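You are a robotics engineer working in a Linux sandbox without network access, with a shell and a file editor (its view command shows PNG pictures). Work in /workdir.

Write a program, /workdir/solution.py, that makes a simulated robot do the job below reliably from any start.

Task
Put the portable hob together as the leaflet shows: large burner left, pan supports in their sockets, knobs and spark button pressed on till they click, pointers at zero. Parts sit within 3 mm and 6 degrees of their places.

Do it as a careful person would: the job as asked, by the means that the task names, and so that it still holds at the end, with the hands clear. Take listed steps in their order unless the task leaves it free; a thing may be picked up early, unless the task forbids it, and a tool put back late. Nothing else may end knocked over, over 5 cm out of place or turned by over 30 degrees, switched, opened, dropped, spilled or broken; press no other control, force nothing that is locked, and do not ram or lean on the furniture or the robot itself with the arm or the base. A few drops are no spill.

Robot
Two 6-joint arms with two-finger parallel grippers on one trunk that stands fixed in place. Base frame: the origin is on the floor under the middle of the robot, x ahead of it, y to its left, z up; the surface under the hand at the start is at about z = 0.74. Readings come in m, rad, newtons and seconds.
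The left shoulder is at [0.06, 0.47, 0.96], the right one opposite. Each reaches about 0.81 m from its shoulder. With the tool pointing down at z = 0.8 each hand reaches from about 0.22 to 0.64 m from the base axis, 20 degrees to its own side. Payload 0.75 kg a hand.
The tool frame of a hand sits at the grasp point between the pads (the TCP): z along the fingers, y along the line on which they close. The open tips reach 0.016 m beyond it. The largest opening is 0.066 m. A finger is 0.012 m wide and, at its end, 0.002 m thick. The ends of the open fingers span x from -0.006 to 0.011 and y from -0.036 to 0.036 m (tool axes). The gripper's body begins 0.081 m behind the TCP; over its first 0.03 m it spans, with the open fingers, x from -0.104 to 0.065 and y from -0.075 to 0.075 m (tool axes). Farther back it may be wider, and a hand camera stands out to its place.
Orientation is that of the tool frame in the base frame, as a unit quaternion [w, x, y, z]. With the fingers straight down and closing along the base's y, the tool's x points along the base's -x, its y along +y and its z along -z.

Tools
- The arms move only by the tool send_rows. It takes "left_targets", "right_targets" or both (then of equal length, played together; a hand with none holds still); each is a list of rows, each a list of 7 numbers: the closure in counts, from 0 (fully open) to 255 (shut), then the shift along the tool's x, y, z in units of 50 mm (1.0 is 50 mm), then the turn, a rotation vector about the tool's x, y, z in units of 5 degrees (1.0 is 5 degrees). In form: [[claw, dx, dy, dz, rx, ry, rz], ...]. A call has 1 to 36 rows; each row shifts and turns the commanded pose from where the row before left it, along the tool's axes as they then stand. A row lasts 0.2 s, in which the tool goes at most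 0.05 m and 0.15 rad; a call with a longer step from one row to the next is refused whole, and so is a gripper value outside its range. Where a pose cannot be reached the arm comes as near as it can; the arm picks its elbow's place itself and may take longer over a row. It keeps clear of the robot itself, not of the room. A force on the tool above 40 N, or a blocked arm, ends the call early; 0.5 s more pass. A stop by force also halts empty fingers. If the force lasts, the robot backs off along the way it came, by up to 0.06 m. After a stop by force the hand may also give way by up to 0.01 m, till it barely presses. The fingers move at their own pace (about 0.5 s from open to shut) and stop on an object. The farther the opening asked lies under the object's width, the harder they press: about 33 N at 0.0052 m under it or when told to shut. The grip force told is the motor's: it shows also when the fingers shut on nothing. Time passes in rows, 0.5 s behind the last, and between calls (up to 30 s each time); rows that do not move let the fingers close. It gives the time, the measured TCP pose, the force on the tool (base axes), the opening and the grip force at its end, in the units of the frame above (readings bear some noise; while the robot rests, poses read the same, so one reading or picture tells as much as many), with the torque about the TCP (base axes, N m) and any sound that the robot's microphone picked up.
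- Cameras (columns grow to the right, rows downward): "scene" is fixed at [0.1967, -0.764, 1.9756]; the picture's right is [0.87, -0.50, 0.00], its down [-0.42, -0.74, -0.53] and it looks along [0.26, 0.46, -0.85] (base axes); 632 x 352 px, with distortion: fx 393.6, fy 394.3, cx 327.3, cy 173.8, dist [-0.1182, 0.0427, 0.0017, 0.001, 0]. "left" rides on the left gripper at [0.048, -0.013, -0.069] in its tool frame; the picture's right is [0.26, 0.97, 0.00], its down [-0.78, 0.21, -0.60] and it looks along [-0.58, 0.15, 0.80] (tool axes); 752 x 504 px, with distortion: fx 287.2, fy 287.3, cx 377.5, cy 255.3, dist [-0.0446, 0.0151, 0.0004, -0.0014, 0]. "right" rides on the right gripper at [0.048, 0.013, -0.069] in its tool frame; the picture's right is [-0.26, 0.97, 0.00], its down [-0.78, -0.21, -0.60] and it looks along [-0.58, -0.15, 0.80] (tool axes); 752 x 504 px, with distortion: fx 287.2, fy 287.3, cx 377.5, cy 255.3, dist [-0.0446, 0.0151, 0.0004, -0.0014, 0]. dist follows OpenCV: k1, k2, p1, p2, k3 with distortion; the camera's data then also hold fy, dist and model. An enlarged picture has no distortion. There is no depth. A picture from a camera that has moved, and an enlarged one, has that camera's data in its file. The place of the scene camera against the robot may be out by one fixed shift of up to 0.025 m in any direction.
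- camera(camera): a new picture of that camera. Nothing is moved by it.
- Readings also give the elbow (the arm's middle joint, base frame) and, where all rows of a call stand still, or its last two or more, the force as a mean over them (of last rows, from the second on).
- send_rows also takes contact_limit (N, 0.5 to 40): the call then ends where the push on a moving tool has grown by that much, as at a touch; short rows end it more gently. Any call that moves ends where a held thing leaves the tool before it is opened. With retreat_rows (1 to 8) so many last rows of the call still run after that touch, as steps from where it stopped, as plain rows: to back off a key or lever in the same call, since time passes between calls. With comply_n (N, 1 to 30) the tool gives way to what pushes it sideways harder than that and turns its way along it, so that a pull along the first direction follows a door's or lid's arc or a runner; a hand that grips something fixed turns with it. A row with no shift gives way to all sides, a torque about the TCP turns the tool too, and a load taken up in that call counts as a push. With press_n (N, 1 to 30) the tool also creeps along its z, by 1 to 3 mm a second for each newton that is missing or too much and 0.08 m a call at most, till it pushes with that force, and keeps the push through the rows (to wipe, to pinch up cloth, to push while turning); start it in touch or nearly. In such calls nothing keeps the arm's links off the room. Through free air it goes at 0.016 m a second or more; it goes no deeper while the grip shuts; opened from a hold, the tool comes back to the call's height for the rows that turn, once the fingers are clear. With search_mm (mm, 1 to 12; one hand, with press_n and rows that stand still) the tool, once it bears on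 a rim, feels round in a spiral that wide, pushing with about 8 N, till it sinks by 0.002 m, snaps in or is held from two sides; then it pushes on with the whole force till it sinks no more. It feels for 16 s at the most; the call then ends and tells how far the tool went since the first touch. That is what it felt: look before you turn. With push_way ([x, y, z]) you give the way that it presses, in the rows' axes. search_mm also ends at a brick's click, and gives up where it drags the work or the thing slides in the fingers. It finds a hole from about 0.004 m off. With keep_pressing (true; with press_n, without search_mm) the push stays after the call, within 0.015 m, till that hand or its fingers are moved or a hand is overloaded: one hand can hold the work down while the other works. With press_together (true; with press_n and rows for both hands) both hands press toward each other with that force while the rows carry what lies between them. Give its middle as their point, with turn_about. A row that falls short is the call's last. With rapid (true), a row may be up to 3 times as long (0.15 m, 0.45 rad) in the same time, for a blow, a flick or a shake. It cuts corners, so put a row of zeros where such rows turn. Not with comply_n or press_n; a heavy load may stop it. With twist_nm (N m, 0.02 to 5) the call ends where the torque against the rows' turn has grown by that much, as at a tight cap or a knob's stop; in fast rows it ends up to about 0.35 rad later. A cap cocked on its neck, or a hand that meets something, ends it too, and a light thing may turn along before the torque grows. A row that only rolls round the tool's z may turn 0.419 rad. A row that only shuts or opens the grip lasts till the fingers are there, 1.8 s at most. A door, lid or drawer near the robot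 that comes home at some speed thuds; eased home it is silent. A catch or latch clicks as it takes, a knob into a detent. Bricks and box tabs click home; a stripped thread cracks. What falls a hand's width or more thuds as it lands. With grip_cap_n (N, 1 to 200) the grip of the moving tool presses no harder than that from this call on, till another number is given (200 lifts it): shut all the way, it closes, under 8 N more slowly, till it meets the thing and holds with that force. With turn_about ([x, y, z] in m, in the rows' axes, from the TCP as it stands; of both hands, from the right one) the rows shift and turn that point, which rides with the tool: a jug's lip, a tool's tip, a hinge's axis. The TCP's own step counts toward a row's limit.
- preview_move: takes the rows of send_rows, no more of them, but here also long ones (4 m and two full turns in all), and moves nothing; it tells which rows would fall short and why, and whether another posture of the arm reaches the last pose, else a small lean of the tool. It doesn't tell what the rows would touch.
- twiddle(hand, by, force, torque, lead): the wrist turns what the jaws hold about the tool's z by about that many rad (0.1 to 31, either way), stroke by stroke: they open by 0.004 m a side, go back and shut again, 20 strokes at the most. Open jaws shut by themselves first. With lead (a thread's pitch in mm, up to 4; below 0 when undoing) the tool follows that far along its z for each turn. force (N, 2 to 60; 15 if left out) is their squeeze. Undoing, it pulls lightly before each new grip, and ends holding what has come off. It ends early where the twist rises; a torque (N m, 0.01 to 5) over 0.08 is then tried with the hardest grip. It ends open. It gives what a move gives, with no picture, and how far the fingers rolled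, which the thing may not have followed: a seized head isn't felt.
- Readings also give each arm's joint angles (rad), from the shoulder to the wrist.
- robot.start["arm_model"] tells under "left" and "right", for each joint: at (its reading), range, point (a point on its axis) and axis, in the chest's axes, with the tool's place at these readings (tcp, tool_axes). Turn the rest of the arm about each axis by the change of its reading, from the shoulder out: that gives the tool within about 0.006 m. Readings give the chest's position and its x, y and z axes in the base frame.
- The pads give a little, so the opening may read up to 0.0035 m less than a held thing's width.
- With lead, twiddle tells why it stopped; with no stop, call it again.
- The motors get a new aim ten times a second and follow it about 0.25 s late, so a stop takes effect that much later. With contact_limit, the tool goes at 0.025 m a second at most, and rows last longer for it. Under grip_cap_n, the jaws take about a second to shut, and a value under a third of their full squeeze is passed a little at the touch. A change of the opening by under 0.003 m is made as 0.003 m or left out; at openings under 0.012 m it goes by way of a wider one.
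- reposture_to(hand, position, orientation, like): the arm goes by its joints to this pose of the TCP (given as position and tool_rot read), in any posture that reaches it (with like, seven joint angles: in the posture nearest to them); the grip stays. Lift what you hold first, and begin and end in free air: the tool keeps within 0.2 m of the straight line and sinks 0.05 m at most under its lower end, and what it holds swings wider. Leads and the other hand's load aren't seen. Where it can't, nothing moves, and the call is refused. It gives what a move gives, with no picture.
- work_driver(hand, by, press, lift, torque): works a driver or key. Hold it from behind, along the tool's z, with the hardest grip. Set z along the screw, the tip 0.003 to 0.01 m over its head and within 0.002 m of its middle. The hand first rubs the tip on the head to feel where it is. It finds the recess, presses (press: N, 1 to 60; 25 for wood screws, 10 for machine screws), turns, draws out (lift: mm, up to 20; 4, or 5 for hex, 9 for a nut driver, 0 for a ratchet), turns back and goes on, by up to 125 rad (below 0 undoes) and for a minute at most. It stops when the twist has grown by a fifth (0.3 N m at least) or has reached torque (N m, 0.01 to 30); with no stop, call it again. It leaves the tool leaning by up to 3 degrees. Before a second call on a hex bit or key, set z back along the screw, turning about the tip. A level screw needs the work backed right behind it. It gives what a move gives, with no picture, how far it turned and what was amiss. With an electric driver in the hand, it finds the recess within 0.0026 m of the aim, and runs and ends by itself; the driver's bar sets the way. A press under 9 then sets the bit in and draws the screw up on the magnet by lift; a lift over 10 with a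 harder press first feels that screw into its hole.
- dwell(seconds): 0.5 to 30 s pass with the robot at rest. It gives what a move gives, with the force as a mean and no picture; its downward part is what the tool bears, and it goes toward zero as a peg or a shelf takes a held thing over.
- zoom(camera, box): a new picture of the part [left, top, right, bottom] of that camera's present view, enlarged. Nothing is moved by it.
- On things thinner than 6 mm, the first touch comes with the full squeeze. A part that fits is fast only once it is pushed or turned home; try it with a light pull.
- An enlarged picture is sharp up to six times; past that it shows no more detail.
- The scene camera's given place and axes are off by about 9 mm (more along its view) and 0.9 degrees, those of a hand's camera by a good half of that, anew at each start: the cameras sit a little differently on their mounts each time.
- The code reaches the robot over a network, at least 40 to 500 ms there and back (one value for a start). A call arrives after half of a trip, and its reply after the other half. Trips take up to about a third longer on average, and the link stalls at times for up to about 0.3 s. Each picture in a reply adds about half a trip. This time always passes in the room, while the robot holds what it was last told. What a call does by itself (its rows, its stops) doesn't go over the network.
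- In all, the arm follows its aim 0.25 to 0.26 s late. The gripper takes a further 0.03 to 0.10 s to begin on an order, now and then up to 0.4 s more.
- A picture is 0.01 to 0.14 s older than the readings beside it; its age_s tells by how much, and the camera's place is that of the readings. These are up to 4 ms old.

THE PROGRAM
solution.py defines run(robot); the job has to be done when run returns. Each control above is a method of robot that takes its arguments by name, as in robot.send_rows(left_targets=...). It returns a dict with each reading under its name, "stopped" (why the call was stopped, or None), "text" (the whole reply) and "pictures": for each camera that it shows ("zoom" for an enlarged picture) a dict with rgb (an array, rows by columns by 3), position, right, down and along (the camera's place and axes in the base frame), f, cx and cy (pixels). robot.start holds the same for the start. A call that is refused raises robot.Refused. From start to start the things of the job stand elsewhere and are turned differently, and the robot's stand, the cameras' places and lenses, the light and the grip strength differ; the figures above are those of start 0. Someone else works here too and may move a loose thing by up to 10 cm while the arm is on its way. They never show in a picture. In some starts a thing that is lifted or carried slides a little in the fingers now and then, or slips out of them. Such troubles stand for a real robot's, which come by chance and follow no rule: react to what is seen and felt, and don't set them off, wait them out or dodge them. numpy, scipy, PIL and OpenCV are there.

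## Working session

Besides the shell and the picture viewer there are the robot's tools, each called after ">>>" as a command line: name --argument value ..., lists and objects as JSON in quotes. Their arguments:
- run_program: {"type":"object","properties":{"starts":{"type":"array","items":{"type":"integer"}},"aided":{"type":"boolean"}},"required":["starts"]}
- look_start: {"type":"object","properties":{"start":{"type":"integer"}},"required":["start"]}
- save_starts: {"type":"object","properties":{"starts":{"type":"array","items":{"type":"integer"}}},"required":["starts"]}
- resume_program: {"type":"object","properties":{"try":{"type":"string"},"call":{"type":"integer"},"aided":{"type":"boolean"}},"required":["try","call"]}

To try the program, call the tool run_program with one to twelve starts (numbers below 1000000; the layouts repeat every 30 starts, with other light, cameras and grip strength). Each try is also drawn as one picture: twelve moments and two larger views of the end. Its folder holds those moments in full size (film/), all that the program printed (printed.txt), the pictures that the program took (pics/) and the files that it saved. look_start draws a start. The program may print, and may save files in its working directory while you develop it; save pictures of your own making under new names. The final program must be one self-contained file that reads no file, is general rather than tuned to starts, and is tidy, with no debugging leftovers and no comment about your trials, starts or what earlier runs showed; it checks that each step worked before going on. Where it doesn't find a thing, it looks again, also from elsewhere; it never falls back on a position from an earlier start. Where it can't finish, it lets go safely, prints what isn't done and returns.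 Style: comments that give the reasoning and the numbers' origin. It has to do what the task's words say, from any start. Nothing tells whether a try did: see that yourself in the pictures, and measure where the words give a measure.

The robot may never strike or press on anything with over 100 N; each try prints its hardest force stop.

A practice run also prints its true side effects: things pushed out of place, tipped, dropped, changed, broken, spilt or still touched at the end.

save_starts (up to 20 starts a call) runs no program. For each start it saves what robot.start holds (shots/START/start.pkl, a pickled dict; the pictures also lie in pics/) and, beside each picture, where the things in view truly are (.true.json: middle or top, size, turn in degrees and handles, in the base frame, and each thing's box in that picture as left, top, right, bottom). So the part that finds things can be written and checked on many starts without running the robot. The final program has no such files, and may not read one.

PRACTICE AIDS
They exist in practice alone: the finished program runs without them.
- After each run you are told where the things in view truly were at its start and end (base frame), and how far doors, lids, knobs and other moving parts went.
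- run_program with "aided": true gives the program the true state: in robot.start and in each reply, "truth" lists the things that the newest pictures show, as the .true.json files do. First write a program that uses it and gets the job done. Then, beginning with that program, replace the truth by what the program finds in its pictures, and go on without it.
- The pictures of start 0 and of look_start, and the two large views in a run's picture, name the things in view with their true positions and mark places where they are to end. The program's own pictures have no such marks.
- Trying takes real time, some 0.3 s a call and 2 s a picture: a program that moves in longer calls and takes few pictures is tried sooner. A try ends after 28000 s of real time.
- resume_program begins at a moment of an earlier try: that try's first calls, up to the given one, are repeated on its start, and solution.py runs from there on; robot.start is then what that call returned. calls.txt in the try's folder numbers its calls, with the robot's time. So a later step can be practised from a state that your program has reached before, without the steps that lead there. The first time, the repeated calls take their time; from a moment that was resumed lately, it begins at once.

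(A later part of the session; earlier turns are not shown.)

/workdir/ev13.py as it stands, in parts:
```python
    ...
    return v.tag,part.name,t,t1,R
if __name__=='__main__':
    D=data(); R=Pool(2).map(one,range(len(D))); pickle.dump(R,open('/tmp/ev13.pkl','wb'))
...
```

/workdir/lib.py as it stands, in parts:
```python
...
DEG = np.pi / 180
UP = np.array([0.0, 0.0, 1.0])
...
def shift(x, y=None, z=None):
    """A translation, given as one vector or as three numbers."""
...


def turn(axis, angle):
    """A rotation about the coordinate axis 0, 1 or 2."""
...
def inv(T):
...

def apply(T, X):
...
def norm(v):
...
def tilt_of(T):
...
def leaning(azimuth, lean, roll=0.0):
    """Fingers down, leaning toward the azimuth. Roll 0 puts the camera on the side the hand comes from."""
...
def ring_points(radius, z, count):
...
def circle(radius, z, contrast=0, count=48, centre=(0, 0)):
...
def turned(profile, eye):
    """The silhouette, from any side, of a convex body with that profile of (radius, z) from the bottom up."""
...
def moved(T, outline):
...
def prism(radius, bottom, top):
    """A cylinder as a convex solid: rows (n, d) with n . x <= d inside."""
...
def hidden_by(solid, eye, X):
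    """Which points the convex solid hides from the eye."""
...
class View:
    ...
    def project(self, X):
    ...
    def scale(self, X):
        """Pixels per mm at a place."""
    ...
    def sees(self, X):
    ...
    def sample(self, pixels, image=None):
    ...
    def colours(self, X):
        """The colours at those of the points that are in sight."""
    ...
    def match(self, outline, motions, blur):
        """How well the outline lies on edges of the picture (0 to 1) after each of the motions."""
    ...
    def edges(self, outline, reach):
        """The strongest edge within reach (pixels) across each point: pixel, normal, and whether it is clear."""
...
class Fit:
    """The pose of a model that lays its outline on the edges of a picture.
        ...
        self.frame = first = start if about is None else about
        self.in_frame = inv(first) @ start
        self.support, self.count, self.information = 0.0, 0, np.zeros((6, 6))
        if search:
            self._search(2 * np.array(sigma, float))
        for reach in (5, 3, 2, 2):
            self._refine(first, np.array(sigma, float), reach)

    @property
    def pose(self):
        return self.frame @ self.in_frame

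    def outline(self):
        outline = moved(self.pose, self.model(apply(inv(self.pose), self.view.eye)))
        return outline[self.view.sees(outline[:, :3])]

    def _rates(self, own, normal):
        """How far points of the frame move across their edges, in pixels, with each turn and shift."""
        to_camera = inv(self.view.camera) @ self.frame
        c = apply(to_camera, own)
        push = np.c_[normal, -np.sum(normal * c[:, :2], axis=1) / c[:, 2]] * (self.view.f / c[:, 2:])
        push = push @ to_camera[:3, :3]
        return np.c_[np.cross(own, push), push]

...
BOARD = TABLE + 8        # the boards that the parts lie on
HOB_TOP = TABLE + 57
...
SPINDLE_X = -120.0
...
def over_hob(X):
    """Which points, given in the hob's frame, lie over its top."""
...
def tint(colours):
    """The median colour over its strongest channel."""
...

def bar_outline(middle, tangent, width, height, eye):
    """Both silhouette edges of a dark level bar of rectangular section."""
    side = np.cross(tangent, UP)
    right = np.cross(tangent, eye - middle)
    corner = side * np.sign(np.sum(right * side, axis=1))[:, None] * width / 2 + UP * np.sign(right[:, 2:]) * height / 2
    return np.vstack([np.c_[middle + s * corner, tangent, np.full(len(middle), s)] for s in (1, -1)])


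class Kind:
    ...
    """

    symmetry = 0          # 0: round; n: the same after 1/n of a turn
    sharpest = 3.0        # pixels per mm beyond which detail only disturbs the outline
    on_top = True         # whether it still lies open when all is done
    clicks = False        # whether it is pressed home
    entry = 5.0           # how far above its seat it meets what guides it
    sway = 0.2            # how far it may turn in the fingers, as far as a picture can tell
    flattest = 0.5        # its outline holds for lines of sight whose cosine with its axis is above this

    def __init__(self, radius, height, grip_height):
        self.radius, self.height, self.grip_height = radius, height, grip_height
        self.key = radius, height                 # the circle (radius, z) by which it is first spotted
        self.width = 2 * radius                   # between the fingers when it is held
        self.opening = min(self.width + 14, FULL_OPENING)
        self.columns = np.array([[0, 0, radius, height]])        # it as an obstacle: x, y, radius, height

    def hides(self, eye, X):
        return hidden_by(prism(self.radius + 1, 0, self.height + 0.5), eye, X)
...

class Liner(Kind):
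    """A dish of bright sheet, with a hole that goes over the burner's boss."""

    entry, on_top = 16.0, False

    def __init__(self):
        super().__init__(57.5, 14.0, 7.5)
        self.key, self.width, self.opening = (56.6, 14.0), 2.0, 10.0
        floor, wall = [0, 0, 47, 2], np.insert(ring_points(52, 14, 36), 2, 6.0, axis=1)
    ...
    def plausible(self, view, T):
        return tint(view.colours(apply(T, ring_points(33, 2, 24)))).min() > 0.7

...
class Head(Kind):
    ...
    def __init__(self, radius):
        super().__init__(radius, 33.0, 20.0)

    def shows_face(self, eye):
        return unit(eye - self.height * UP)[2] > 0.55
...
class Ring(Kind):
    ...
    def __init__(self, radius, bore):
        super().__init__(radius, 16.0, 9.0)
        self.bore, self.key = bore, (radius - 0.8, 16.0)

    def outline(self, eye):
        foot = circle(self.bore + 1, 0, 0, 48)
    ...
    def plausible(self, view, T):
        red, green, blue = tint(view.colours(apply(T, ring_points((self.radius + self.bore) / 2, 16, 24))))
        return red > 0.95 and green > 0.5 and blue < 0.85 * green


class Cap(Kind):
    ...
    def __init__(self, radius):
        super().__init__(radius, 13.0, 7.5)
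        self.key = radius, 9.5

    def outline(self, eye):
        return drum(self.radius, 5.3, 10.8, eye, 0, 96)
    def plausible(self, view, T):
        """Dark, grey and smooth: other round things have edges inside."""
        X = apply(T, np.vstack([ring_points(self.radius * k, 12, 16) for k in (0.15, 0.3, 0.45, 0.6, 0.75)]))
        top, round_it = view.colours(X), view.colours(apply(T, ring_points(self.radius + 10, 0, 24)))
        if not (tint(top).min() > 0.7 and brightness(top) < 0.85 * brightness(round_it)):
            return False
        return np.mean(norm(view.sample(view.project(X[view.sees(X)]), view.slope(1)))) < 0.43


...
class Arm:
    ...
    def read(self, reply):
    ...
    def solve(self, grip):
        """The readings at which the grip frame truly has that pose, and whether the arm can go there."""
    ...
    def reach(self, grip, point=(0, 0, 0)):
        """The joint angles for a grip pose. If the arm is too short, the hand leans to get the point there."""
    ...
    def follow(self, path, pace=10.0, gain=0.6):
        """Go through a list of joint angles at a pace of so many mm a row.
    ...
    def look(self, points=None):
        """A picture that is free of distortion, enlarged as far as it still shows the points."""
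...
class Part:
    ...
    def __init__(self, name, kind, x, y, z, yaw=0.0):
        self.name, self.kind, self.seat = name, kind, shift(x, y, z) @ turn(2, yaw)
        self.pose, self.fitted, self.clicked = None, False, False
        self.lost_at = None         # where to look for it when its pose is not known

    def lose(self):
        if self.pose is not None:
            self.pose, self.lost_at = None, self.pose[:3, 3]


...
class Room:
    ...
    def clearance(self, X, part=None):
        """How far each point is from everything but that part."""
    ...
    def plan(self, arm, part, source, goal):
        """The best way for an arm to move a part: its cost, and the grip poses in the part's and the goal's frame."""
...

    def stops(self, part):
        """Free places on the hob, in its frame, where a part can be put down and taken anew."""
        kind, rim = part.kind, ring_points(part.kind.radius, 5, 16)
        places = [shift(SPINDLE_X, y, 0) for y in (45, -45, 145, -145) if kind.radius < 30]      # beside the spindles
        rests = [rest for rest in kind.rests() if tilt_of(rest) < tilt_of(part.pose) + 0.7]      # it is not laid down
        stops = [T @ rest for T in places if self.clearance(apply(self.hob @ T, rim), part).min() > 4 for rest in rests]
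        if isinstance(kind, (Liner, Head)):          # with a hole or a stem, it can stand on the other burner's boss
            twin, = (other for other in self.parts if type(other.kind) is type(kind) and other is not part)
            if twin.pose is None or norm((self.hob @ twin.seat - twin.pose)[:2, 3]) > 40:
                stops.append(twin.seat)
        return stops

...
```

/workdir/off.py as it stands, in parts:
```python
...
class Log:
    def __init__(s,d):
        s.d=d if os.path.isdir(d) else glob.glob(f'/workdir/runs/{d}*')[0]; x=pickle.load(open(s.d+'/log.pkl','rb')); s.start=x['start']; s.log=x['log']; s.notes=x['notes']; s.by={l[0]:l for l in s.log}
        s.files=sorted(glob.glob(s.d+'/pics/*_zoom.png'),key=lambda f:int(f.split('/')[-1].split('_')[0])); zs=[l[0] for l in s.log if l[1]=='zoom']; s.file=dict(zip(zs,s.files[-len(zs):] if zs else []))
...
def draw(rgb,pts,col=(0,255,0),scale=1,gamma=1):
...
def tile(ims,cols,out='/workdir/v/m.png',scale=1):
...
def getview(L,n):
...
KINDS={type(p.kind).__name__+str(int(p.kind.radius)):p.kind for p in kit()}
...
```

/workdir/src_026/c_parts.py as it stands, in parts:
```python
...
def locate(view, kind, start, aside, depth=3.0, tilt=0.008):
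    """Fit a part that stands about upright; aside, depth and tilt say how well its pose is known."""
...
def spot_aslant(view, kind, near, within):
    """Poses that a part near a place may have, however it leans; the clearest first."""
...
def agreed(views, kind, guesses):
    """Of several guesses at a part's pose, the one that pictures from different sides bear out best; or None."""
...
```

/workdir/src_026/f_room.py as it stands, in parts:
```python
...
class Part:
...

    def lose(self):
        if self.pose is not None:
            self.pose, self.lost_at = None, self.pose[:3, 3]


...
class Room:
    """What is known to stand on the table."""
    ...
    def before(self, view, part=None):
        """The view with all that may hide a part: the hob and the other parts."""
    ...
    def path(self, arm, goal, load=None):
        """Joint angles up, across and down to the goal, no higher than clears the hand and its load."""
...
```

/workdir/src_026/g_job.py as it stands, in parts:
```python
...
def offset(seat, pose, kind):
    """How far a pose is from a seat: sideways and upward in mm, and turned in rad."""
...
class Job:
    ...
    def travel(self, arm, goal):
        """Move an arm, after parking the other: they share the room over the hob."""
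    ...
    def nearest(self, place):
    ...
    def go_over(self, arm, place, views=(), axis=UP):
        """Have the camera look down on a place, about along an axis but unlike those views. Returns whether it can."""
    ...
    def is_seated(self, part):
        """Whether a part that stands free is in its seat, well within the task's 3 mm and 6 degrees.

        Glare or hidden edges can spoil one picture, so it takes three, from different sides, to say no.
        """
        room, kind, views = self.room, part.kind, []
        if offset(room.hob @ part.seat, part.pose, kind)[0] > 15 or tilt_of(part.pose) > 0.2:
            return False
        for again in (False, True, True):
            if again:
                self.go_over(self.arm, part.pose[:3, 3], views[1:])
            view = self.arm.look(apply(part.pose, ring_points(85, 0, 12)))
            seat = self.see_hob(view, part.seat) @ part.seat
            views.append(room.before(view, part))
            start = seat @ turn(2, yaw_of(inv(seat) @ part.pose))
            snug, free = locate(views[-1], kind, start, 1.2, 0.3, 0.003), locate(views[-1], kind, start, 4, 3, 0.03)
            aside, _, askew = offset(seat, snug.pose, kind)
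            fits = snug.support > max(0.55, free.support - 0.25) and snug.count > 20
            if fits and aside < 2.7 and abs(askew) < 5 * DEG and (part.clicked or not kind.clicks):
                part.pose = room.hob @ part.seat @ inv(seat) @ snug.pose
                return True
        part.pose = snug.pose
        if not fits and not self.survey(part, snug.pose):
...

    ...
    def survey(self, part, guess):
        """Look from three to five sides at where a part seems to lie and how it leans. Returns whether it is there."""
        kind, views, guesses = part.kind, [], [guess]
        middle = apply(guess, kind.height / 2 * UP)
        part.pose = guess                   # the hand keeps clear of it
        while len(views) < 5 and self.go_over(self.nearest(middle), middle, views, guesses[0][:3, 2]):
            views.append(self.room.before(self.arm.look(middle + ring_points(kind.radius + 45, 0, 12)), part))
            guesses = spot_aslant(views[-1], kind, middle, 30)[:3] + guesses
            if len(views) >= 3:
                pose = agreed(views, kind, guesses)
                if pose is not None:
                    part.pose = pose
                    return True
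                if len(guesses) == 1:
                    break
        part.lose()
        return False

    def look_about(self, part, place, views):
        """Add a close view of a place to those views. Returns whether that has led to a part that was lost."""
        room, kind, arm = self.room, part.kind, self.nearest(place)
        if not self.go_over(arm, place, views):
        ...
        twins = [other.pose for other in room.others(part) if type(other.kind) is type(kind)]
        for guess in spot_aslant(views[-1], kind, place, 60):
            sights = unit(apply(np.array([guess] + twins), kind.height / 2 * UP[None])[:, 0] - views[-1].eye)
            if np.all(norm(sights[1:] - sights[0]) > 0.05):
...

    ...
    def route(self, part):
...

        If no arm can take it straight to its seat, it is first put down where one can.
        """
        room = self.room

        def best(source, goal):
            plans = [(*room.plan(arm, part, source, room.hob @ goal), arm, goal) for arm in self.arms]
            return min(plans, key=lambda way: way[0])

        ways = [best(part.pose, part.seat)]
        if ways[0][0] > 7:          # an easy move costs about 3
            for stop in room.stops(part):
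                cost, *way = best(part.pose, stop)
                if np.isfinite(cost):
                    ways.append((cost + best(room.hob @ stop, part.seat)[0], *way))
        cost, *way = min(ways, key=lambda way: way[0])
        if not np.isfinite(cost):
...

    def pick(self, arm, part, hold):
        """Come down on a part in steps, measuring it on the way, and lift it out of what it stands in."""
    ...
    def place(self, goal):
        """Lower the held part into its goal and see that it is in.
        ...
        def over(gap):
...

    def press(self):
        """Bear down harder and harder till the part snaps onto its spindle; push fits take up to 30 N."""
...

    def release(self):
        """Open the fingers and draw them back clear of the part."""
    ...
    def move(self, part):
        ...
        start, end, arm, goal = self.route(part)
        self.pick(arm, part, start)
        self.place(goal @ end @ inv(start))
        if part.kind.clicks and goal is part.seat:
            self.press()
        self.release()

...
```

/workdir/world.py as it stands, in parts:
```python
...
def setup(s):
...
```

View /workdir/v/m.png

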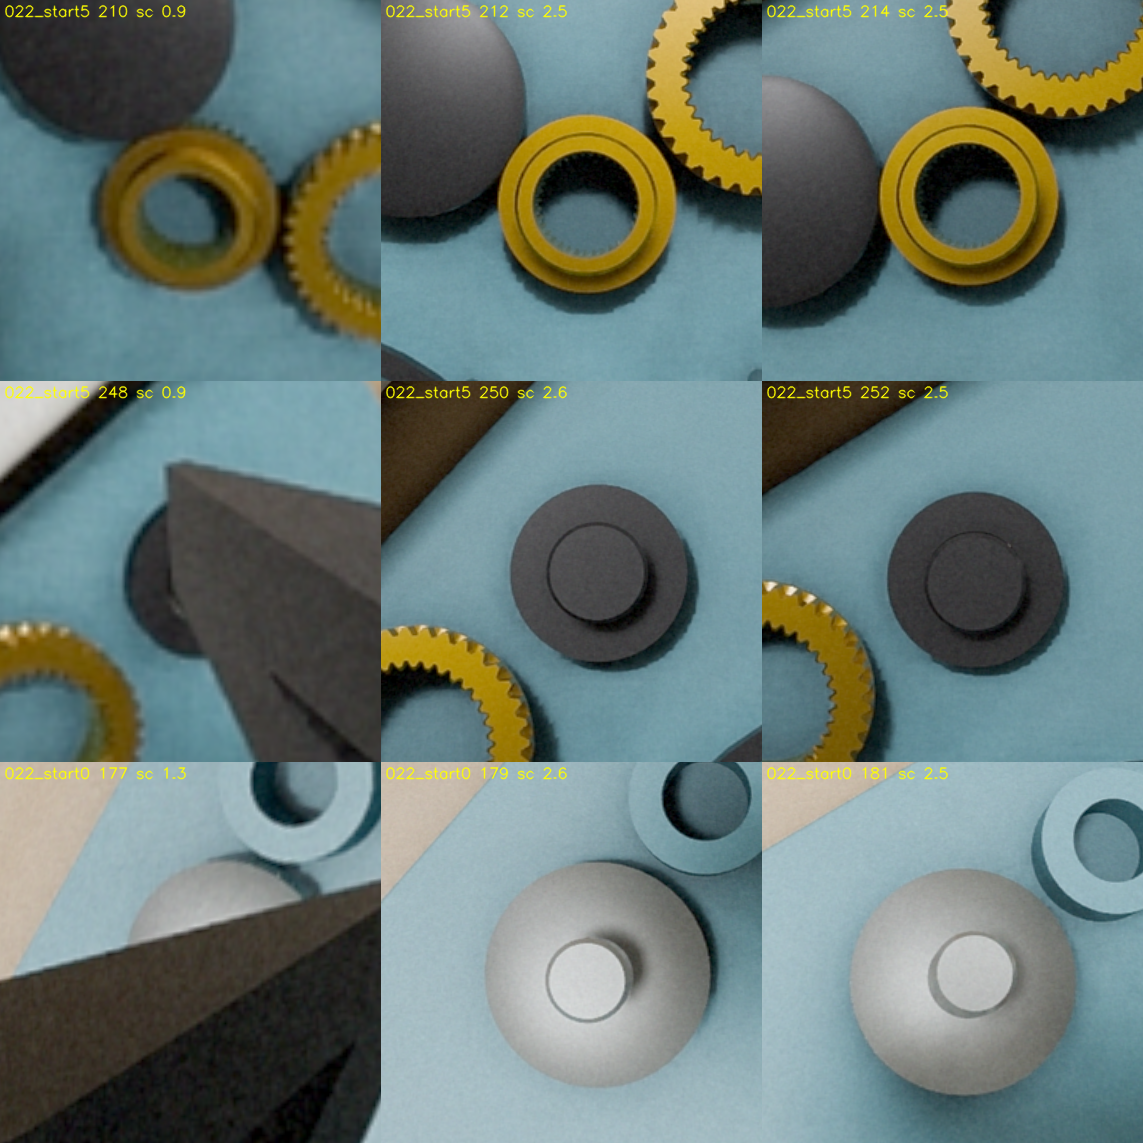

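```bash
cd /workdir && python - <<'EOF'
import re
def sub(f,a,b,n=1):
    s=open(f).read(); assert s.count(a)>=1,(f,a); assert n!=1 or s.count(a)==1,(f,a,s.count(a)); open(f,'w').write(s.replace(a,b))
P='src/c_parts.py'
sub(P,'''def bar_outline(''','''def is_grey(colours):
    return tint(colours).min() > 0.7


def is_brass(colours):
    red, green, blue = tint(colours)
    return red > 0.95 and green > 0.5 and blue < 0.85 * green


def bar_outline(''')
sub(P,'''    flattest = 0.5        # its outline holds for lines of sight whose cosine with its axis is above this
''','''    flattest = 0.5        # its outline holds for lines of sight whose cosine with its axis is above this
    overturned = None     # the sort that it is when it lies on its face, if it can be turned back
''')
sub(P,'''class Liner(Kind):''','''class Overturned(Kind):
    """A head, ring or cap that has fallen on its face: a disc of some profile, with its stem or spigot on top."""

    sway = 0.02

    def __init__(self, kind, profile, spigot, has_colour):
        super().__init__(kind.radius, kind.height, 8.5)
        self.profile, self.spigot, self.has_colour = profile, spigot, has_colour

    def outline(self, eye):
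        disc = turned(self.profile, eye)
        shows = ~hidden_by(prism(self.spigot + 1, 0, self.height), eye, disc[:, :3])
        return np.vstack([disc[shows], circle(self.spigot, self.height)])

    def plausible(self, view, T):
        """Only the spigot's edge tells it from one that is right side up."""
        return self.has_colour(view.colours(apply(T, ring_points(self.radius - 3, self.profile[1][1], 24))))

    def grips(self):
        """By its rim, with the fingertips' lower corners 2 mm over the table."""
        lean = np.arange(10, 47, 6) * DEG
        return shift(0, 0, self.grip_height) @ leaning(0, lean, np.pi) @ shift(0, 0, 4), np.zeros(len(lean))

    def brinks(self):
        """Poses on its edge, 25 degrees past the upright, from which it topples right side up onto the origin."""
        tilt = 115 * DEG
        depth = max(r * np.sin(tilt) - z * np.cos(tilt) for r, z in self.profile + [(self.spigot, self.height)])
        return turn(2, np.arange(90, 271, 30) * DEG) @ shift(-25, 0, depth) @ turn(1, tilt)


class Liner(Kind):''')
sub(P,'''        return tint(view.colours(apply(T, ring_points(33, 2, 24)))).min() > 0.7''','''        return is_grey(view.colours(apply(T, ring_points(33, 2, 24))))''')
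sub(P,'''        super().__init__(radius, 33.0, 20.0)
''','''        super().__init__(radius, 33.0, 20.0)
        self.overturned = Overturned(self, [(radius, 0), (radius, 9), (17, 17.8)], 9.1, is_grey)
''')
sub(P,'''        self.bore, self.key = bore, (radius - 0.8, 16.0)
''','''        self.bore, self.key = bore, (radius - 0.8, 16.0)
        self.overturned = Overturned(self, [(radius, 0), (radius, 11)], radius - 6, is_brass)
''')
sub(P,'''        red, green, blue = tint(view.colours(apply(T, ring_points((self.radius + self.bore) / 2, 16, 24))))
        return red > 0.95 and green > 0.5 and blue < 0.85 * green
''','''        return is_brass(view.colours(apply(T, ring_points((self.radius + self.bore) / 2, 16, 24))))
''')
sub(P,'''        self.key = radius, 9.5
''','''        self.key = radius, 9.5
        self.overturned = Overturned(self, [(radius, 2.2), (radius, 7.7)], radius - 10.4, is_grey)
''')
sub(P,"if not (tint(top).min() > 0.7 and brightness","if not (is_grey(top) and brightness")
R='src/f_room.py'
sub(R,'''        self.pose, self.fitted, self.clicked = None, False, False
''','''        self.upright = kind         # its kind changes while it lies on its face
        self.pose, self.fitted, self.clicked = None, False, False
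''')
sub(R,'''            self.pose, self.lost_at = None, self.pose[:3, 3]
''','''            self.kind, self.pose, self.lost_at = self.upright, None, self.pose[:3, 3]
''')
sub(R,'''    def stops(self, part):
        """Free places on the hob, in its frame, where a part can be put down and taken anew."""
        kind, rim = part.kind, ring_points(part.kind.radius, 5, 16)
        places = [shift(SPINDLE_X, y, 0) for y in (45, -45, 145, -145) if kind.radius < 30]      # beside the spindles
        rests = [rest for rest in kind.rests() if tilt_of(rest) < tilt_of(part.pose) + 0.7]      # it is not laid down
        stops = [T @ rest for T in places if self.clearance(apply(self.hob @ T, rim), part).min() > 4 for rest in rests]
''','''    def beside_spindles(self, part, rests):
        """Those poses at each place beside the spindles where there is room for the part, in the hob's frame."""
        rim = ring_points(part.kind.radius, 5, 16)
        places = [shift(SPINDLE_X, y, 0) for y in (45, -45, 145, -145) if part.kind.radius < 30]
        return [T @ rest for T in places if self.clearance(apply(self.hob @ T, rim), part).min() > 4 for rest in rests]

    def stops(self, part):
        """Free places on the hob, in its frame, where a part can be put down and taken anew."""
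        kind = part.kind
        rests = [rest for rest in kind.rests() if tilt_of(rest) < tilt_of(part.pose) + 0.7]      # it is not laid down
        stops = self.beside_spindles(part, rests)
''')
EOF
cat world.py; cat > t.py <<'EOF'
from lib import *
from world import setup
import time,sys
np.set_printoptions(precision=2,suppress=True,linewidth=200)
f=lambda G:'az%4.0f lean%3.0f %s'%(np.arctan2(G[1,2],G[0,2])/DEG,np.arccos(-G[2,2])/DEG,'top' if G[2,0]>0 else 'bot')
for s in (0,3):
  arms,room=setup(s)
  for idx,places in ((3,[(90,339),(2,207),(-18,277)]),(5,[(-66,-275),(-200,-240)]),(7,[(40,-249),(100,-260)]),(6,[(-120,45),(-120,-45),(-120,145),(-120,-145)])):
    arms,room=setup(s)
    for p in room.parts[:idx]: p.pose=room.hob@p.seat
    part=room.parts[idx]; part.kind=part.kind.overturned
    for x,y in places:
        part.pose=room.hob@shift(x,y,0 if over_hob(np.array([x,y,0])) else BOARD-HOB_TOP); t=time.time()
        goals=room.beside_spindles(part,part.kind.brinks())
        ws=sorted([(*room.plan(a,part,part.pose,room.hob@g),a,g) for a in arms for g in goals],key=lambda w:w[0])
        c,st,en,a,g=ws[0]
        print(s,part.name,(x,y),'cost %.1f'%c,'n<15',sum(w[0]<15 for w in ws),a.side,f(part.pose@st),'->',f(room.hob@g@en),g[:3,3].round(),a.solve(part.pose@st)[0],a.solve(room.hob@g@en)[0],'%.1fs'%(time.time()-t))
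EOF
python build.py && python t.py
```

```text
"""setup(start) -> (true arms, room with true poses) from the saved starts"""
from lib import *
import pickle,json,glob,types
np.set_printoptions(precision=2,suppress=True,linewidth=220)
def truth(s):
    things=[]
    for f in sorted(glob.glob(f'/workdir/shots/{s}/pics/*.true.json')):
        for t in json.load(open(f))['things']:
            if not any(u['name']==t['name'] and u['centre']==t['centre'] for u in things): things.append(t)
    return things
def setup(s):
    robot=types.SimpleNamespace(start=pickle.load(open(f'/workdir/shots/{s}/start.pkl','rb')))
    arms=[Arm(robot,'right'),Arm(robot,'left')]; room=Room(); T=truth(s)
    h=[t for t in T if t['name']=='portable hob'][0]
    room.hob=shift(h['centre'][0]*1e3,h['centre'][1]*1e3,HOB_TOP)@turn(2,(h['yaw']+90)*DEG)@shift(26,0,0)
    for p in room.parts:
        name=p.name.replace('left ','').replace('right ','').replace('knob','hob knob')
        t=[t for t in T if t['name']==name][0]; T.remove(t)
        p.pose=shift(t['centre'][0]*1e3,t['centre'][1]*1e3,t['foot_top_z'][0]*1e3)@turn(2,(t['yaw']+90+45*('support' in name))*DEG)
    return arms,room
0 large burner head (90, 339) cost 17.2 n<15 0 left az -62 lean 40 top -> az   3 lean 75 bot [-95. 145.  30.] [-0.2   1.01  1.08 -0.83  0.74 -1.72] [-1.12  0.94  1.39  1.65  1.11 -2.3 ] 3.0s
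0 large burner head (2, 207) cost 17.2 n<15 0 left az -77 lean 40 top -> az   3 lean 75 bot [-95. 145.  30.] [-0.45  0.99  1.12 -0.84  0.74 -1.68] [-1.12  0.94  1.39  1.65  1.11 -2.3 ] 3.3s
0 large burner head (-18, 277) cost 17.1 n<15 0 left az-102 lean 40 top -> az   3 lean 75 bot [-95. 145.  30.] [-0.3   1.02  1.06 -0.79  1.13 -1.29] [-1.12  0.94  1.39  1.65  1.11 -2.3 ] 4.0s
0 small flame ring (-66, -275) cost 17.4 n<15 0 right az -17 lean 40 top -> az  93 lean 75 bot [-120. -120.   25.] [ 0.36  0.59  2.03 -1.71  0.4  -0.89] [ 0.07  0.81  1.74  1.43  1.35 -2.53] 8.2s
0 small flame ring (-200, -240) cost 16.9 n<15 0 right az -67 lean 40 top -> az  93 lean 75 bot [-120. -120.   25.] [ 0.7   0.6   1.99 -0.83  0.98 -0.64] [ 0.07  0.81  1.74  1.43  1.35 -2.53] 8.8s
0 small burner cap (40, -249) cost 17.6 n<15 0 right az  33 lean 40 top -> az  63 lean 75 bot [-107. -123.   23.] [0.09 0.79 1.57 1.13 0.33 1.65] [ 0.14  0.68  2.13  2.08  1.13 -2.84] 4.1s
0 small burner cap (100, -260) cost 17.5 n<15 0 right az   3 lean 40 top -> az  93 lean 75 bot [-120. -120.   23.] [ 0.2   0.91  1.3  -0.39  0.26 -2.64] [ 0.07  0.81  1.74  1.43  1.35 -2.54] 3.1s
0 large burner cap (-120, 45) cost 16.7 n<15 0 right az  -2 lean 46 top -> az  93 lean 69 bot [-120. -120.   30.] [ 1.02  0.75  1.51 -1.1   0.78 -1.3 ] [ 0.08  0.74  1.76  1.37  1.26 -2.46] 5.5s
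0 large burner cap (-120, -45) cost 16.6 n<15 0 right az -42 lean 46 top -> az  93 lean 69 bot [-120. -120.   30.] [ 0.95  0.83  1.33 -0.85  1.25 -1.06] [ 0.08  0.74  1.76  1.37  1.26 -2.46] 6.0s
0 large burner cap (-120, 145) cost 16.7 n<15 0 right az   8 lean 46 top -> az  93 lean 69 bot [-120. -120.   30.] [ 1.1   0.93  1.12 -0.95  0.81 -1.6 ] [ 0.08  0.74  1.76  1.37  1.26 -2.46] 4.6s
0 large burner cap (-120, -145) cost 16.5 n<15 0 right az -62 lean 46 top -> az  93 lean 69 bot [-120. -120.   30.] [ 0.8   0.77  1.45 -0.79  1.32 -0.9 ] [ 0.08  0.74  1.76  1.37  1.26 -2.46] 6.2s
3 large burner head (90, 339) cost 17.2 n<15 0 left az -53 lean 40 top -> az   2 lean 75 bot [-95. 145.  30.] [-0.23  1.02  1.07 -0.78  0.63 -1.9 ] [-1.1   0.95  1.38  1.68  1.07 -2.3 ] 3.3s
3 large burner head (2, 207) cost 17.2 n<15 0 left az -73 lean 40 top -> az   2 lean 75 bot [-95. 145.  30.] [-0.45  1.02  1.08 -0.81  0.71 -1.77] [-1.1   0.95  1.38  1.68  1.07 -2.3 ] 3.3s
3 large burner head (-18, 277) cost 17.5 n<15 0 left az  12 lean 34 top -> az   2 lean 81 bot [-95. 145.  30.] [-0.69  0.87  1.34  0.76  0.69  1.7 ] [-1.11  1.    1.37  1.77  1.16 -2.38] 4.2s
3 small flame ring (-66, -275) cost 17.4 n<15 0 right az -18 lean 40 top -> az  92 lean 75 bot [-120. -120.   25.] [ 0.36  0.6   2.   -1.66  0.41 -0.93] [ 0.07  0.82  1.72  1.45  1.34 -2.52] 6.1s
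3 small flame ring (-200, -240) cost 16.9 n<15 0 right az -68 lean 40 top -> az  92 lean 75 bot [-120. -120.   25.] [ 0.69  0.62  1.96 -0.81  1.   -0.66] [ 0.07  0.82  1.72  1.45  1.34 -2.52] 5.8s
3 small burner cap (40, -249) cost 17.8 n<15 0 right az  27 lean 40 top -> az  62 lean 75 bot [-107. -123.   23.] [0.12 0.79 1.57 1.09 0.25 1.79] [ 0.15  0.68  2.1   2.1   1.11 -2.83] 7.5s
3 small burner cap (100, -260) cost 17.4 n<15 0 right az   2 lean 40 top -> az  92 lean 75 bot [-120. -120.   23.] [ 0.2   0.93  1.26 -0.4   0.28 -2.63] [ 0.07  0.82  1.72  1.45  1.34 -2.52] 4.6s
3 large burner cap (-120, 45) cost 16.7 n<15 0 right az  -3 lean 46 top -> az  92 lean 69 bot [-120. -120.   30.] [ 1.    0.77  1.45 -1.08  0.79 -1.34] [ 0.08  0.75  1.74  1.38  1.25 -2.45] 5.9s
3 large burner cap (-120, -45) cost 16.6 n<15 0 right az -43 lean 46 top -> az  92 lean 69 bot [-120. -120.   30.] [ 0.94  0.86  1.27 -0.84  1.27 -1.08] [ 0.08  0.75  1.74  1.38  1.25 -2.45] 7.4s
3 large burner cap (-120, 145) cost 16.8 n<15 0 right az  12 lean 46 top -> az  92 lean 69 bot [-120. -120.   30.] [ 1.06  0.93  1.12 -0.94  0.74 -1.67] [ 0.08  0.75  1.74  1.38  1.25 -2.45] 7.2s
3 large burner cap (-120, -145) cost 16.6 n<15 0 right az -63 lean 46 top -> az  92 lean 69 bot [-120. -120.   30.] [ 0.78  0.8   1.4  -0.78  1.34 -0.91] [ 0.08  0.75  1.74  1.38  1.25 -2.45] 5.6s
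```

```bash
cd /workdir && python - <<'EOF'
def sub(f,a,b,n=1):
    s=open(f).read(); assert s.count(a)==1,(f,a,s.count(a)); open(f,'w').write(s.replace(a,b))
P='src/c_parts.py'
sub(P,"super().__init__(kind.radius, kind.height, 8.5)","super().__init__(kind.radius, kind.height, 9.7)")
sub(P,"lower corners 2 mm over","lower corners 3 mm over")
J='src/g_job.py'
sub(J,'''        if offset(room.hob @ part.seat, part.pose, kind)[0] > 15 or tilt_of(part.pose) > 0.2:
''','''        if part.is_overturned or offset(room.hob @ part.seat, part.pose, kind)[0] > 15 or tilt_of(part.pose) > 0.2:
''')
sub(J,'''        """Look from three to five sides at where a part seems to lie and how it leans. Returns whether it is there."""
        kind, views, guesses = part.kind, [], [guess]
        middle = apply(guess, kind.height / 2 * UP)
        part.pose = guess                   # the hand keeps clear of it
        while len(views) < 5 and self.go_over(self.nearest(middle), middle, views, guesses[0][:3, 2]):
            views.append(self.room.before(self.arm.look(middle + ring_points(kind.radius + 45, 0, 12)), part))
            guesses = spot_aslant(views[-1], kind, middle, 30)[:3] + guesses
            if len(views) >= 3:
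                pose = agreed(views, kind, guesses)
                if pose is not None:
                    part.pose = pose
                    return True
                if len(guesses) == 1:
                    break
''','''        """Look from three to five sides at where a part seems to lie and how it leans. Returns whether it is there.

        An overturned ring or cap would pass for an upright one, so that is ruled out first.
        """
        views, guesses = [], [guess]
        middle = apply(guess, part.kind.height / 2 * UP)
        part.pose = guess                   # the hand keeps clear of it
        while len(views) < 5 and self.go_over(self.nearest(middle), middle, views, guesses[0][:3, 2]):
            views.append(self.room.before(self.arm.look(middle + ring_points(part.kind.radius + 45, 0, 12)), part))
            for kind in part.kinds[::-1]:
                guesses = spot_aslant(views[-1], kind, middle, 30)[:3] + guesses
            if len(views) >= 3:
                for kind in part.kinds[::-1]:
                    pose = agreed(views, kind, guesses)
                    if pose is not None:
                        part.kind, part.pose = kind, pose
                        return True
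                if len(guesses) == 1:
                    break
''')
sub(J,'''        for guess in spot_aslant(views[-1], kind, place, 60):
''','''        for guess in (guess for either in part.kinds for guess in spot_aslant(views[-1], either, place, 60)):
''')
sub(J,'''        If no arm can take it straight to its seat, it is first put down where one can.
        """
        room = self.room

        def best(source, goal):
            plans = [(*room.plan(arm, part, source, room.hob @ goal), arm, goal) for arm in self.arms]
            return min(plans, key=lambda way: way[0])

        ways = [best(part.pose, part.seat)]
        if ways[0][0] > 7:          # an easy move costs about 3
            for stop in room.stops(part):
                cost, *way = best(part.pose, stop)
                if np.isfinite(cost):
                    ways.append((cost + best(room.hob @ stop, part.seat)[0], *way))
''','''        If no arm can take it straight to its seat, it is first put down where one can. An overturned
        one is bound for a brink instead, since no wrist can turn it all the way over the table.
        """
        room = self.room
        ends = room.beside_spindles(part, part.kind.brinks()) if part.is_overturned else [part.seat]

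        def best(source, goals):
            plans = [(*room.plan(arm, part, source, room.hob @ T), arm, T) for arm in self.arms for T in goals]
            return min(plans, key=lambda way: way[0], default=[np.inf])

        ways = [best(part.pose, ends)]
        if ways[0][0] > 7:          # an easy move costs about 3
            for stop in room.stops(part):
                cost, *way = best(part.pose, [stop])
                if np.isfinite(cost):
                    ways.append((cost + best(room.hob @ stop, ends)[0], *way))
''')
sub(J,'''    def press(self):''','''    def topple(self, brink):
        """Set the held part down on its edge and let it fall over. Where it comes to lie has to be seen."""
        arm, part = self.arm, self.load
        grip = self.room.hob @ brink @ inv(arm.held)
        self.travel(arm, arm.reach(shift(25 * UP) @ grip))
        arm.follow([arm.reach(grip)], pace=4, gain=0)
        part.pose = arm.grip @ arm.held
        self.release()
        part.lose()

    def press(self):''')
sub(J,'''        self.pick(arm, part, start)
        self.place(goal''','''        self.pick(arm, part, start)
        if tilt_of(goal) > np.pi / 2:
            return self.topple(goal @ end @ inv(start))
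        self.place(goal''')
R='src/f_room.py'
sub(R,'''        self.upright = kind         # its kind changes while it lies on its face
''','''        self.kinds = [kind, kind.overturned] if kind.overturned else [kind]       # what it may show itself as
''')
sub(R,'''    def lose(self):
        if self.pose is not None:
            self.kind, self.pose, self.lost_at = self.upright, None, self.pose[:3, 3]
''','''    @property
    def is_overturned(self):
        return self.kind is not self.kinds[0]

    def lose(self):
        if self.pose is not None:
            self.kind, self.pose, self.lost_at = self.kinds[0], None, self.pose[:3, 3]
''')
EOF
python build.py; cat ev13.py; cat > ev14.py <<'EOF'
"""overturned hypotheses on logged close views: positives and negatives"""
from off import *
import sys
from multiprocessing import Pool
def job(a):
    d,name,ns,t,hob,others=a; L=Log(d); room=Room(); room.hob=hob
    for p in room.parts: p.pose=dict(others).get(p.name)
    part=[p for p in room.parts if p.name==name][0]; k=part.kinds[-1]; c=np.array(t['centre'])*1e3; out=[]
    for n in ns:
        v=room.before(getview(L,n),part)
        if v.scale(c)<1.8: continue
        gs=spot_aslant(v,k,c,30)
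        if not gs: out.append('%d -'%n); continue
        f=locate(v,k,gs[0],2,2,.03); o=moved(f.pose,circle(k.spigot,k.height)); o=o[v.sees(o[:,:3])]
        pix,nn,clear=f.view.edges(o,2); sp=np.mean(clear&(np.abs(np.sum((pix-f.view.project(o[:,:3]))*nn,1))<1)) if len(o) else -1
        out.append('%d sup %.2f sp %.2f m %.2f tilt %.0f d %.0f'%(n,f.support,sp,f.view.match(o,np.eye(4)[None],1)[0] if len(o) else -1,tilt_of(f.pose)/DEG,norm(apply(f.pose,k.height/2*UP)-c)))
    return '%s %s T%d | '%(os.path.basename(d),name,t['tilt'])+' | '.join(out)
if __name__=='__main__':
    jobs=[]
    for r in sys.argv[1:]:
        for d in sorted(glob.glob('/workdir/runs/'+r+'*')):
            for nt in Log(d).notes:
                if nt['kind'] in('drop','survey') and nt['truth'] and any(w in nt['name'] for w in('head','ring','cap')) and len(nt['views'])>1: jobs.append((d,nt['name'],nt['views'],nt['truth'],nt['hob'],nt['others']))
    with Pool(int(os.cpu_count())) as p:
        for s in sorted(p.map(job,jobs),key=lambda s:s.split()[1:4]): print(s)
EOF
nproc; time OMP_NUM_THREADS=1 python ev14.py 022 023 027 | cut -c1-260
```

```text
from side import *
import sys,lib
from multiprocessing import Pool
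cv2.setNumThreads(1)
def data():
    D=list(sideviews())+[(*x[:5],None) for x in cocked(4)]+[(*x[:5],None) for x in cases(which=(1,2))]
    return [d for d in D if d[0].scale(d[3])>1.5]
def los(view,kind,start,sig):
    c=apply(start,kind.height/2*UP); ray=unit(c-view.eye); right=unit(np.cross(view.camera[:3,1],ray)); F=shift(c); F[:3,:3]=np.c_[right,np.cross(ray,right),ray]
    if not kind.plausible(view,start): return None
    v=view.reduced(kind.sharpest/view.scale(c))
    f=Fit(v,kind.outline,headings(view,kind,start),sig,F)
    return confirm(view,kind,f.pose,.5,.5,.02)
V={'a':lambda v,k,s:confirm(v,k,s,1.5,8,.1),'b':lambda v,k,s:confirm(v,k,s,4,6,.1),'c':lambda v,k,s:los(v,k,s,[.1,.1,.1,1.5,1.5,6]),'d':lambda v,k,s:confirm(v,k,s,3,4,.07)}
def one(i):
    v,room,part,c,t,P=D[i]; k=part.kind; t0=time.time(); rng=np.random.default_rng(i)
    near=c+np.r_[rng.uniform(-35,35,2),rng.uniform(-20,20)]; view=room.before(v,part)
    starts=likenesses(view,k,near,55); t1=time.time()-t0; S=[]
    while len(starts) and len(S)<6:
        S.append(starts[0]); aside = norm(np.cross(starts[:, :3, 3] - starts[0, :3, 3], unit(near - view.eye)))
        starts = starts[(tilt_of(inv(starts[0]) @ starts) > 20 * DEG) | (aside > 15)]
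    R={}
    for n,F in V.items():
        out=[]
        for f in clearest_first([F(view,k,s) for s in S])[:3]:
            m=apply(f.pose,k.height/2*UP); d=norm(np.cross(m-v.eye,unit(c-v.eye))); da=abs(tilt_of(f.pose)/DEG-t) if P is None else tilt_of(inv(P)@f.pose)/DEG
            out.append(('OK' if d<11 and da<14 else 'pl' if d<20 else '--',f.support,norm(m-c),da))
        R[n]=out
    return v.tag,part.name,t,t1,R
if __name__=='__main__':
    D=data(); R=Pool(2).map(one,range(len(D))); pickle.dump(R,open('/tmp/ev13.pkl','wb'))
    for n in V:
        ok=[next((o for o in r[4][n] if o[0]=='OK'),None) for r in R]; g=np.array([o[1:] for o in ok if o])
        print(n,'first',sum(bool(r[4][n]) and r[4][n][0][0]=='OK' for r in R),'any',len(g),'of',len(R),'sup',g[:,0].mean().round(3),'dist',np.percentile(g[:,1],[50,90]).round(1),'ang',np.percentile(g[:,2],[50,90]).round(1),'false',sum(o[0]=='--' for r in R for o in r[4][n]))
    print('t',np.mean([r[3] for r in R]))
    for r in R:
        if not all(r[4][n] and r[4][n][0][0]=='OK' for n in V): print(r[0],r[1],r[2],' | '.join(' '.join('%s%.2f'%o[:2] for o in r[4][n]) for n in V))
2
022_start0 large burner cap T0 | 254 - | 256 -
022_start1 large burner cap T0 | 345 - | 347 -
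022_start3 large burner cap T15 | 442 - | 444 -
022_start4 large burner cap T25 | 242 - | 244 -
022_start5 large burner cap T0 | 230 - | 232 -
022_start6 large burner cap T0 | 240 - | 242 -
023_start34 large burner cap T0 | 257 - | 259 - | 261 -
023_start34 large burner cap T0 | 276 - | 278 - | 280 -
027_start22 large burner cap T0 | 306 - | 308 - | 310 -
027_start25 large burner cap T0 | 312 - | 314 - | 316 -
027_start8 large burner cap T0 | 322 - | 324 - | 326 -
022_start0 large burner head T180 | 179 sup 0.92 sp 0.81 m 0.58 tilt 1 d 8 | 181 sup 0.82 sp 0.65 m 0.63 tilt 1 d 8
022_start1 large burner head T0 | 246 sup 0.62 sp 1.00 m 0.85 tilt 12 d 45 | 248 sup 0.68 sp 1.00 m 0.84 tilt 7 d 44
022_start3 large burner head T0 | 165 sup 0.66 sp 0.38 m 0.42 tilt 4 d 25 | 167 sup 0.69 sp 1.00 m 0.79 tilt 24 d 38
022_start4 large burner head T49 | 186 sup 0.59 sp 0.44 m 0.18 tilt 48 d 9 | 188 -
022_start5 large burner head T42 | 176 - | 178 sup 0.56 sp 0.27 m 0.03 tilt 57 d 17
022_start6 large burner head T0 | 162 - | 164 -
027_start22 large burner head T0 | 185 - | 187 - | 189 -
027_start25 large burner head T0 | 192 - | 194 - | 196 -
027_start8 large burner head T0 | 204 sup 0.58 sp 0.17 m 0.16 tilt 12 d 29 | 206 - | 208 -
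027_start9 large burner head T81 | 225 - | 227 - | 229 -
022_start0 large flame ring T0 | 198 - | 200 -
022_start1 large flame ring T22 | 287 - | 289 -
022_start3 large flame ring T0 | 406 - | 408 -
022_start4 large flame ring T0 | 206 - | 208 -
022_start5 large flame ring T0 | 194 - | 196 -
022_start6 large flame ring T0 | 203 - | 205 -
027_start22 large flame ring T0 | 227 - | 229 - | 231 - | 233 -
027_start25 large flame ring T0 | 233 - | 235 - | 237 -
027_start8 large flame ring T0 | 245 - | 247 - | 249 -
027_start9 large flame ring T59 | 275 - | 277 - | 279 -
027_start9 large flame ring T59 | 299 - | 301 - | 303 -
022_start0 small burner cap T0 | 272 - | 274 -
022_start1 small burner cap T0 | 363 sup 0.63 sp 0.19 m 0.00 tilt 11 d 8 | 365 sup 0.55 sp 0.17 m -0.01 tilt 18 d 8
022_start3 small burner cap T16 | 550 - | 552 sup 0.59 sp 0.10 m -0.01 tilt 20 d 6
022_start5 small burner cap T180 | 250 sup 0.99 sp 1.00 m 0.53 tilt 1 d 7 | 252 sup 0.89 sp 0.79 m 0.36 tilt 1 d 6
022_start6 small burner cap T27 | 258 sup 0.63 sp 0.42 m 0.14 tilt 30 d 10 | 260 sup 0.61 sp 0.50 m 0.15 tilt 35 d 10
023_start42 small burner cap T0 | 259 - | 261 - | 263 -
023_start7 small burner cap T0 | 302 - | 304 - | 306 sup 0.54 sp 0.35 m 0.16 tilt 5 d 5
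027_start22 small burner cap T0 | 344 - | 346 - | 348 -
027_start25 small burner cap T0 | 352 - | 354 - | 356 sup 0.52 sp 0.44 m 0.24 tilt 81 d 46 | 358 - | 360 -
027_start25 small burner cap T0 | 364 - | 366 - | 368 - | 370 - | 372 -
027_start25 small burner cap T0 | 377 - | 379 - | 381 - | 383 -
027_start25 small burner cap T0 | 389 - | 391 - | 393 - | 395 - | 397 -
027_start25 small burner cap T0 | 401 - | 403 - | 405 - | 407 - | 409 -
027_start25 small burner cap T0 | 414 - | 416 - | 418 - | 420 - | 422 -
027_start25 small burner cap T0 | 426 - | 428 - | 430 - | 432 - | 434 -
027_start25 small burner cap T0 | 439 - | 441 - | 443 - | 445 - | 447 -
027_start25 small burner cap T0 | 452 - | 454 - | 456 - | 458 -
027_start25 small burner cap T0 | 466 - | 468 - | 470 - | 472 - | 474 -
027_start25 small burner cap T0 | 479 - | 481 - | 483 - | 485 - | 487 -
027_start25 small burner cap T0 | 492 - | 494 - | 496 -
027_start25 small burner cap T0 | 502 - | 504 - | 506 - | 508 - | 510 -
027_start25 small burner cap T0 | 515 - | 517 - | 519 - | 521 - | 523 -
027_start25 small burner cap T0 | 528 - | 530 sup 0.51 sp 0.46 m 0.25 tilt 79 d 54 | 532 - | 534 - | 536 -
027_start25 small burner cap T0 | 543 - | 545 - | 547 - | 549 - | 551 -
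027_start25 small burner cap T0 | 556 - | 558 - | 560 - | 562 - | 564 -
022_start0 small burner head T0 | 102 - | 104 sup 0.49 sp 0.46 m 0.12 tilt 71 d 10
022_start1 small burner head T0 | 205 - | 207 -
022_start3 small burner head T31 | 121 - | 123 sup 0.63 sp 0.50 m 0.28 tilt 12 d 23
022_start4 small burner head T0 | 143 - | 145 -
022_start6 small burner head T21 | 144 sup 0.69 sp 0.47 m 0.26 tilt 41 d 15 | 146 -
023_start7 small burner head T0 | 143 sup 0.72 sp 1.00 m 0.84 tilt 6 d 48 | 145 - | 147 -
023_start7 small burner head T0 | 163 sup 0.61 sp 0.40 m 0.44 tilt 16 d 32 | 165 - | 167 sup 0.67 sp 0.67 m 0.58 tilt 36 d 45
027_start8 small burner head T0 | 163 - | 165 - | 167 -
027_start9 small burner head T0 | 160 - | 162 sup 0.57 sp 0.56 m 0.47 tilt 37 d 48 | 164 -
022_start0 small flame ring T0 | 216 - | 218 -
022_start1 small flame ring T0 | 305 - | 307 -
022_start3 small flame ring T0 | 424 - | 426 -
022_start4 small flame ring T11 | 224 - | 226 -
022_start5 small flame ring T180 | 212 sup 0.75 sp 0.48 m 0.53 tilt 6 d 5 | 214 sup 0.79 sp 1.00 m 0.80 tilt 9 d 59
022_start6 small flame ring T28 | 221 - | 223 -
023_start7 small flame ring T0 | 239 - | 241 - | 243 -
023_start7 small flame ring T0 | 259 - | 261 - | 263 -
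027_start22 small flame ring T0 | 267 - | 269 - | 271 -
027_start25 small flame ring T14 | 273 - | 275 - | 277 -
027_start8 small flame ring T0 | 283 - | 285 - | 287 -
027_start9 small flame ring T0 | 338 - | 340 - | 342 -
027_start9 small flame ring T0 | 412 - | 414 - | 416 -
027_start9 small flame ring T0 | 487 - | 489 - | 491 - | 493 -
027_start9 small flame ring T17 | 563 - | 565 - | 567 -
real	8m21.608s
user	13m45.134s
sys	0m22.103s
```

```bash
cd /workdir && cat > t.py <<'EOF'
from off import *
ims=[]
for r,ns,name,key in (('022_start5',[212,214],'small flame ring','Ring22'),('022_start5',[250,252],'small burner cap','Cap22'),('022_start0',[179,181],'large burner head','Head29')):
    L=Log(r); k=KINDS[key].overturned
    for n in ns:
        v=getview(L,n); t=[t for t in L.by[n][3].get('truth') or [] if t['name']==name][0]
        c=np.array(t['centre'])*1e3
        f=Fit(v,lambda e:turned(k.profile,e),shift(c-k.height/2*UP),[.002,.002,1e-4,4,4,2])
        # radial profile of the picture laid on the spigot's level
        a=np.linspace(0,2*np.pi,380); rr=np.linspace(6,32,520)
        for z in (k.height,):
            X=apply(f.pose,np.stack([rr[:,None]*np.cos(a),rr[:,None]*np.sin(a),z+0*rr[:,None]*a],-1).reshape(-1,3)).reshape(520,380,3)
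            im=draw(v.sample(v.project(X)),[],gamma=.6)
            for r_ in range(6,33,2): cv2.putText(im,'-%d'%r_,(0,int((r_-6)*20)+4),0,.4,(255,0,0),1)
            ims.append(im)
        print(name,n,f.support,f.pose[:3,3],c-k.height/2*UP)
tile(ims,3)
EOF
python t.py
```

```text
small flame ring 212 1.0 [ 526.71 -392.55  747.68] [ 523. -389.  748.]
small flame ring 214 1.0 [ 525.78 -392.36  748.12] [ 523. -389.  748.]
small burner cap 250 0.9791666666666666 [ 634.23 -369.2   747.42] [ 630.  -364.   747.5]
small burner cap 252 0.9655172413793104 [ 633.51 -368.96  746.55] [ 630.  -364.   747.5]
large burner head 179 1.0 [645.77 240.31 748.23] [654.  240.  747.5]
large burner head 181 0.9827586206896551 [646.5  240.01 749.34] [654.  240.  747.5]
```

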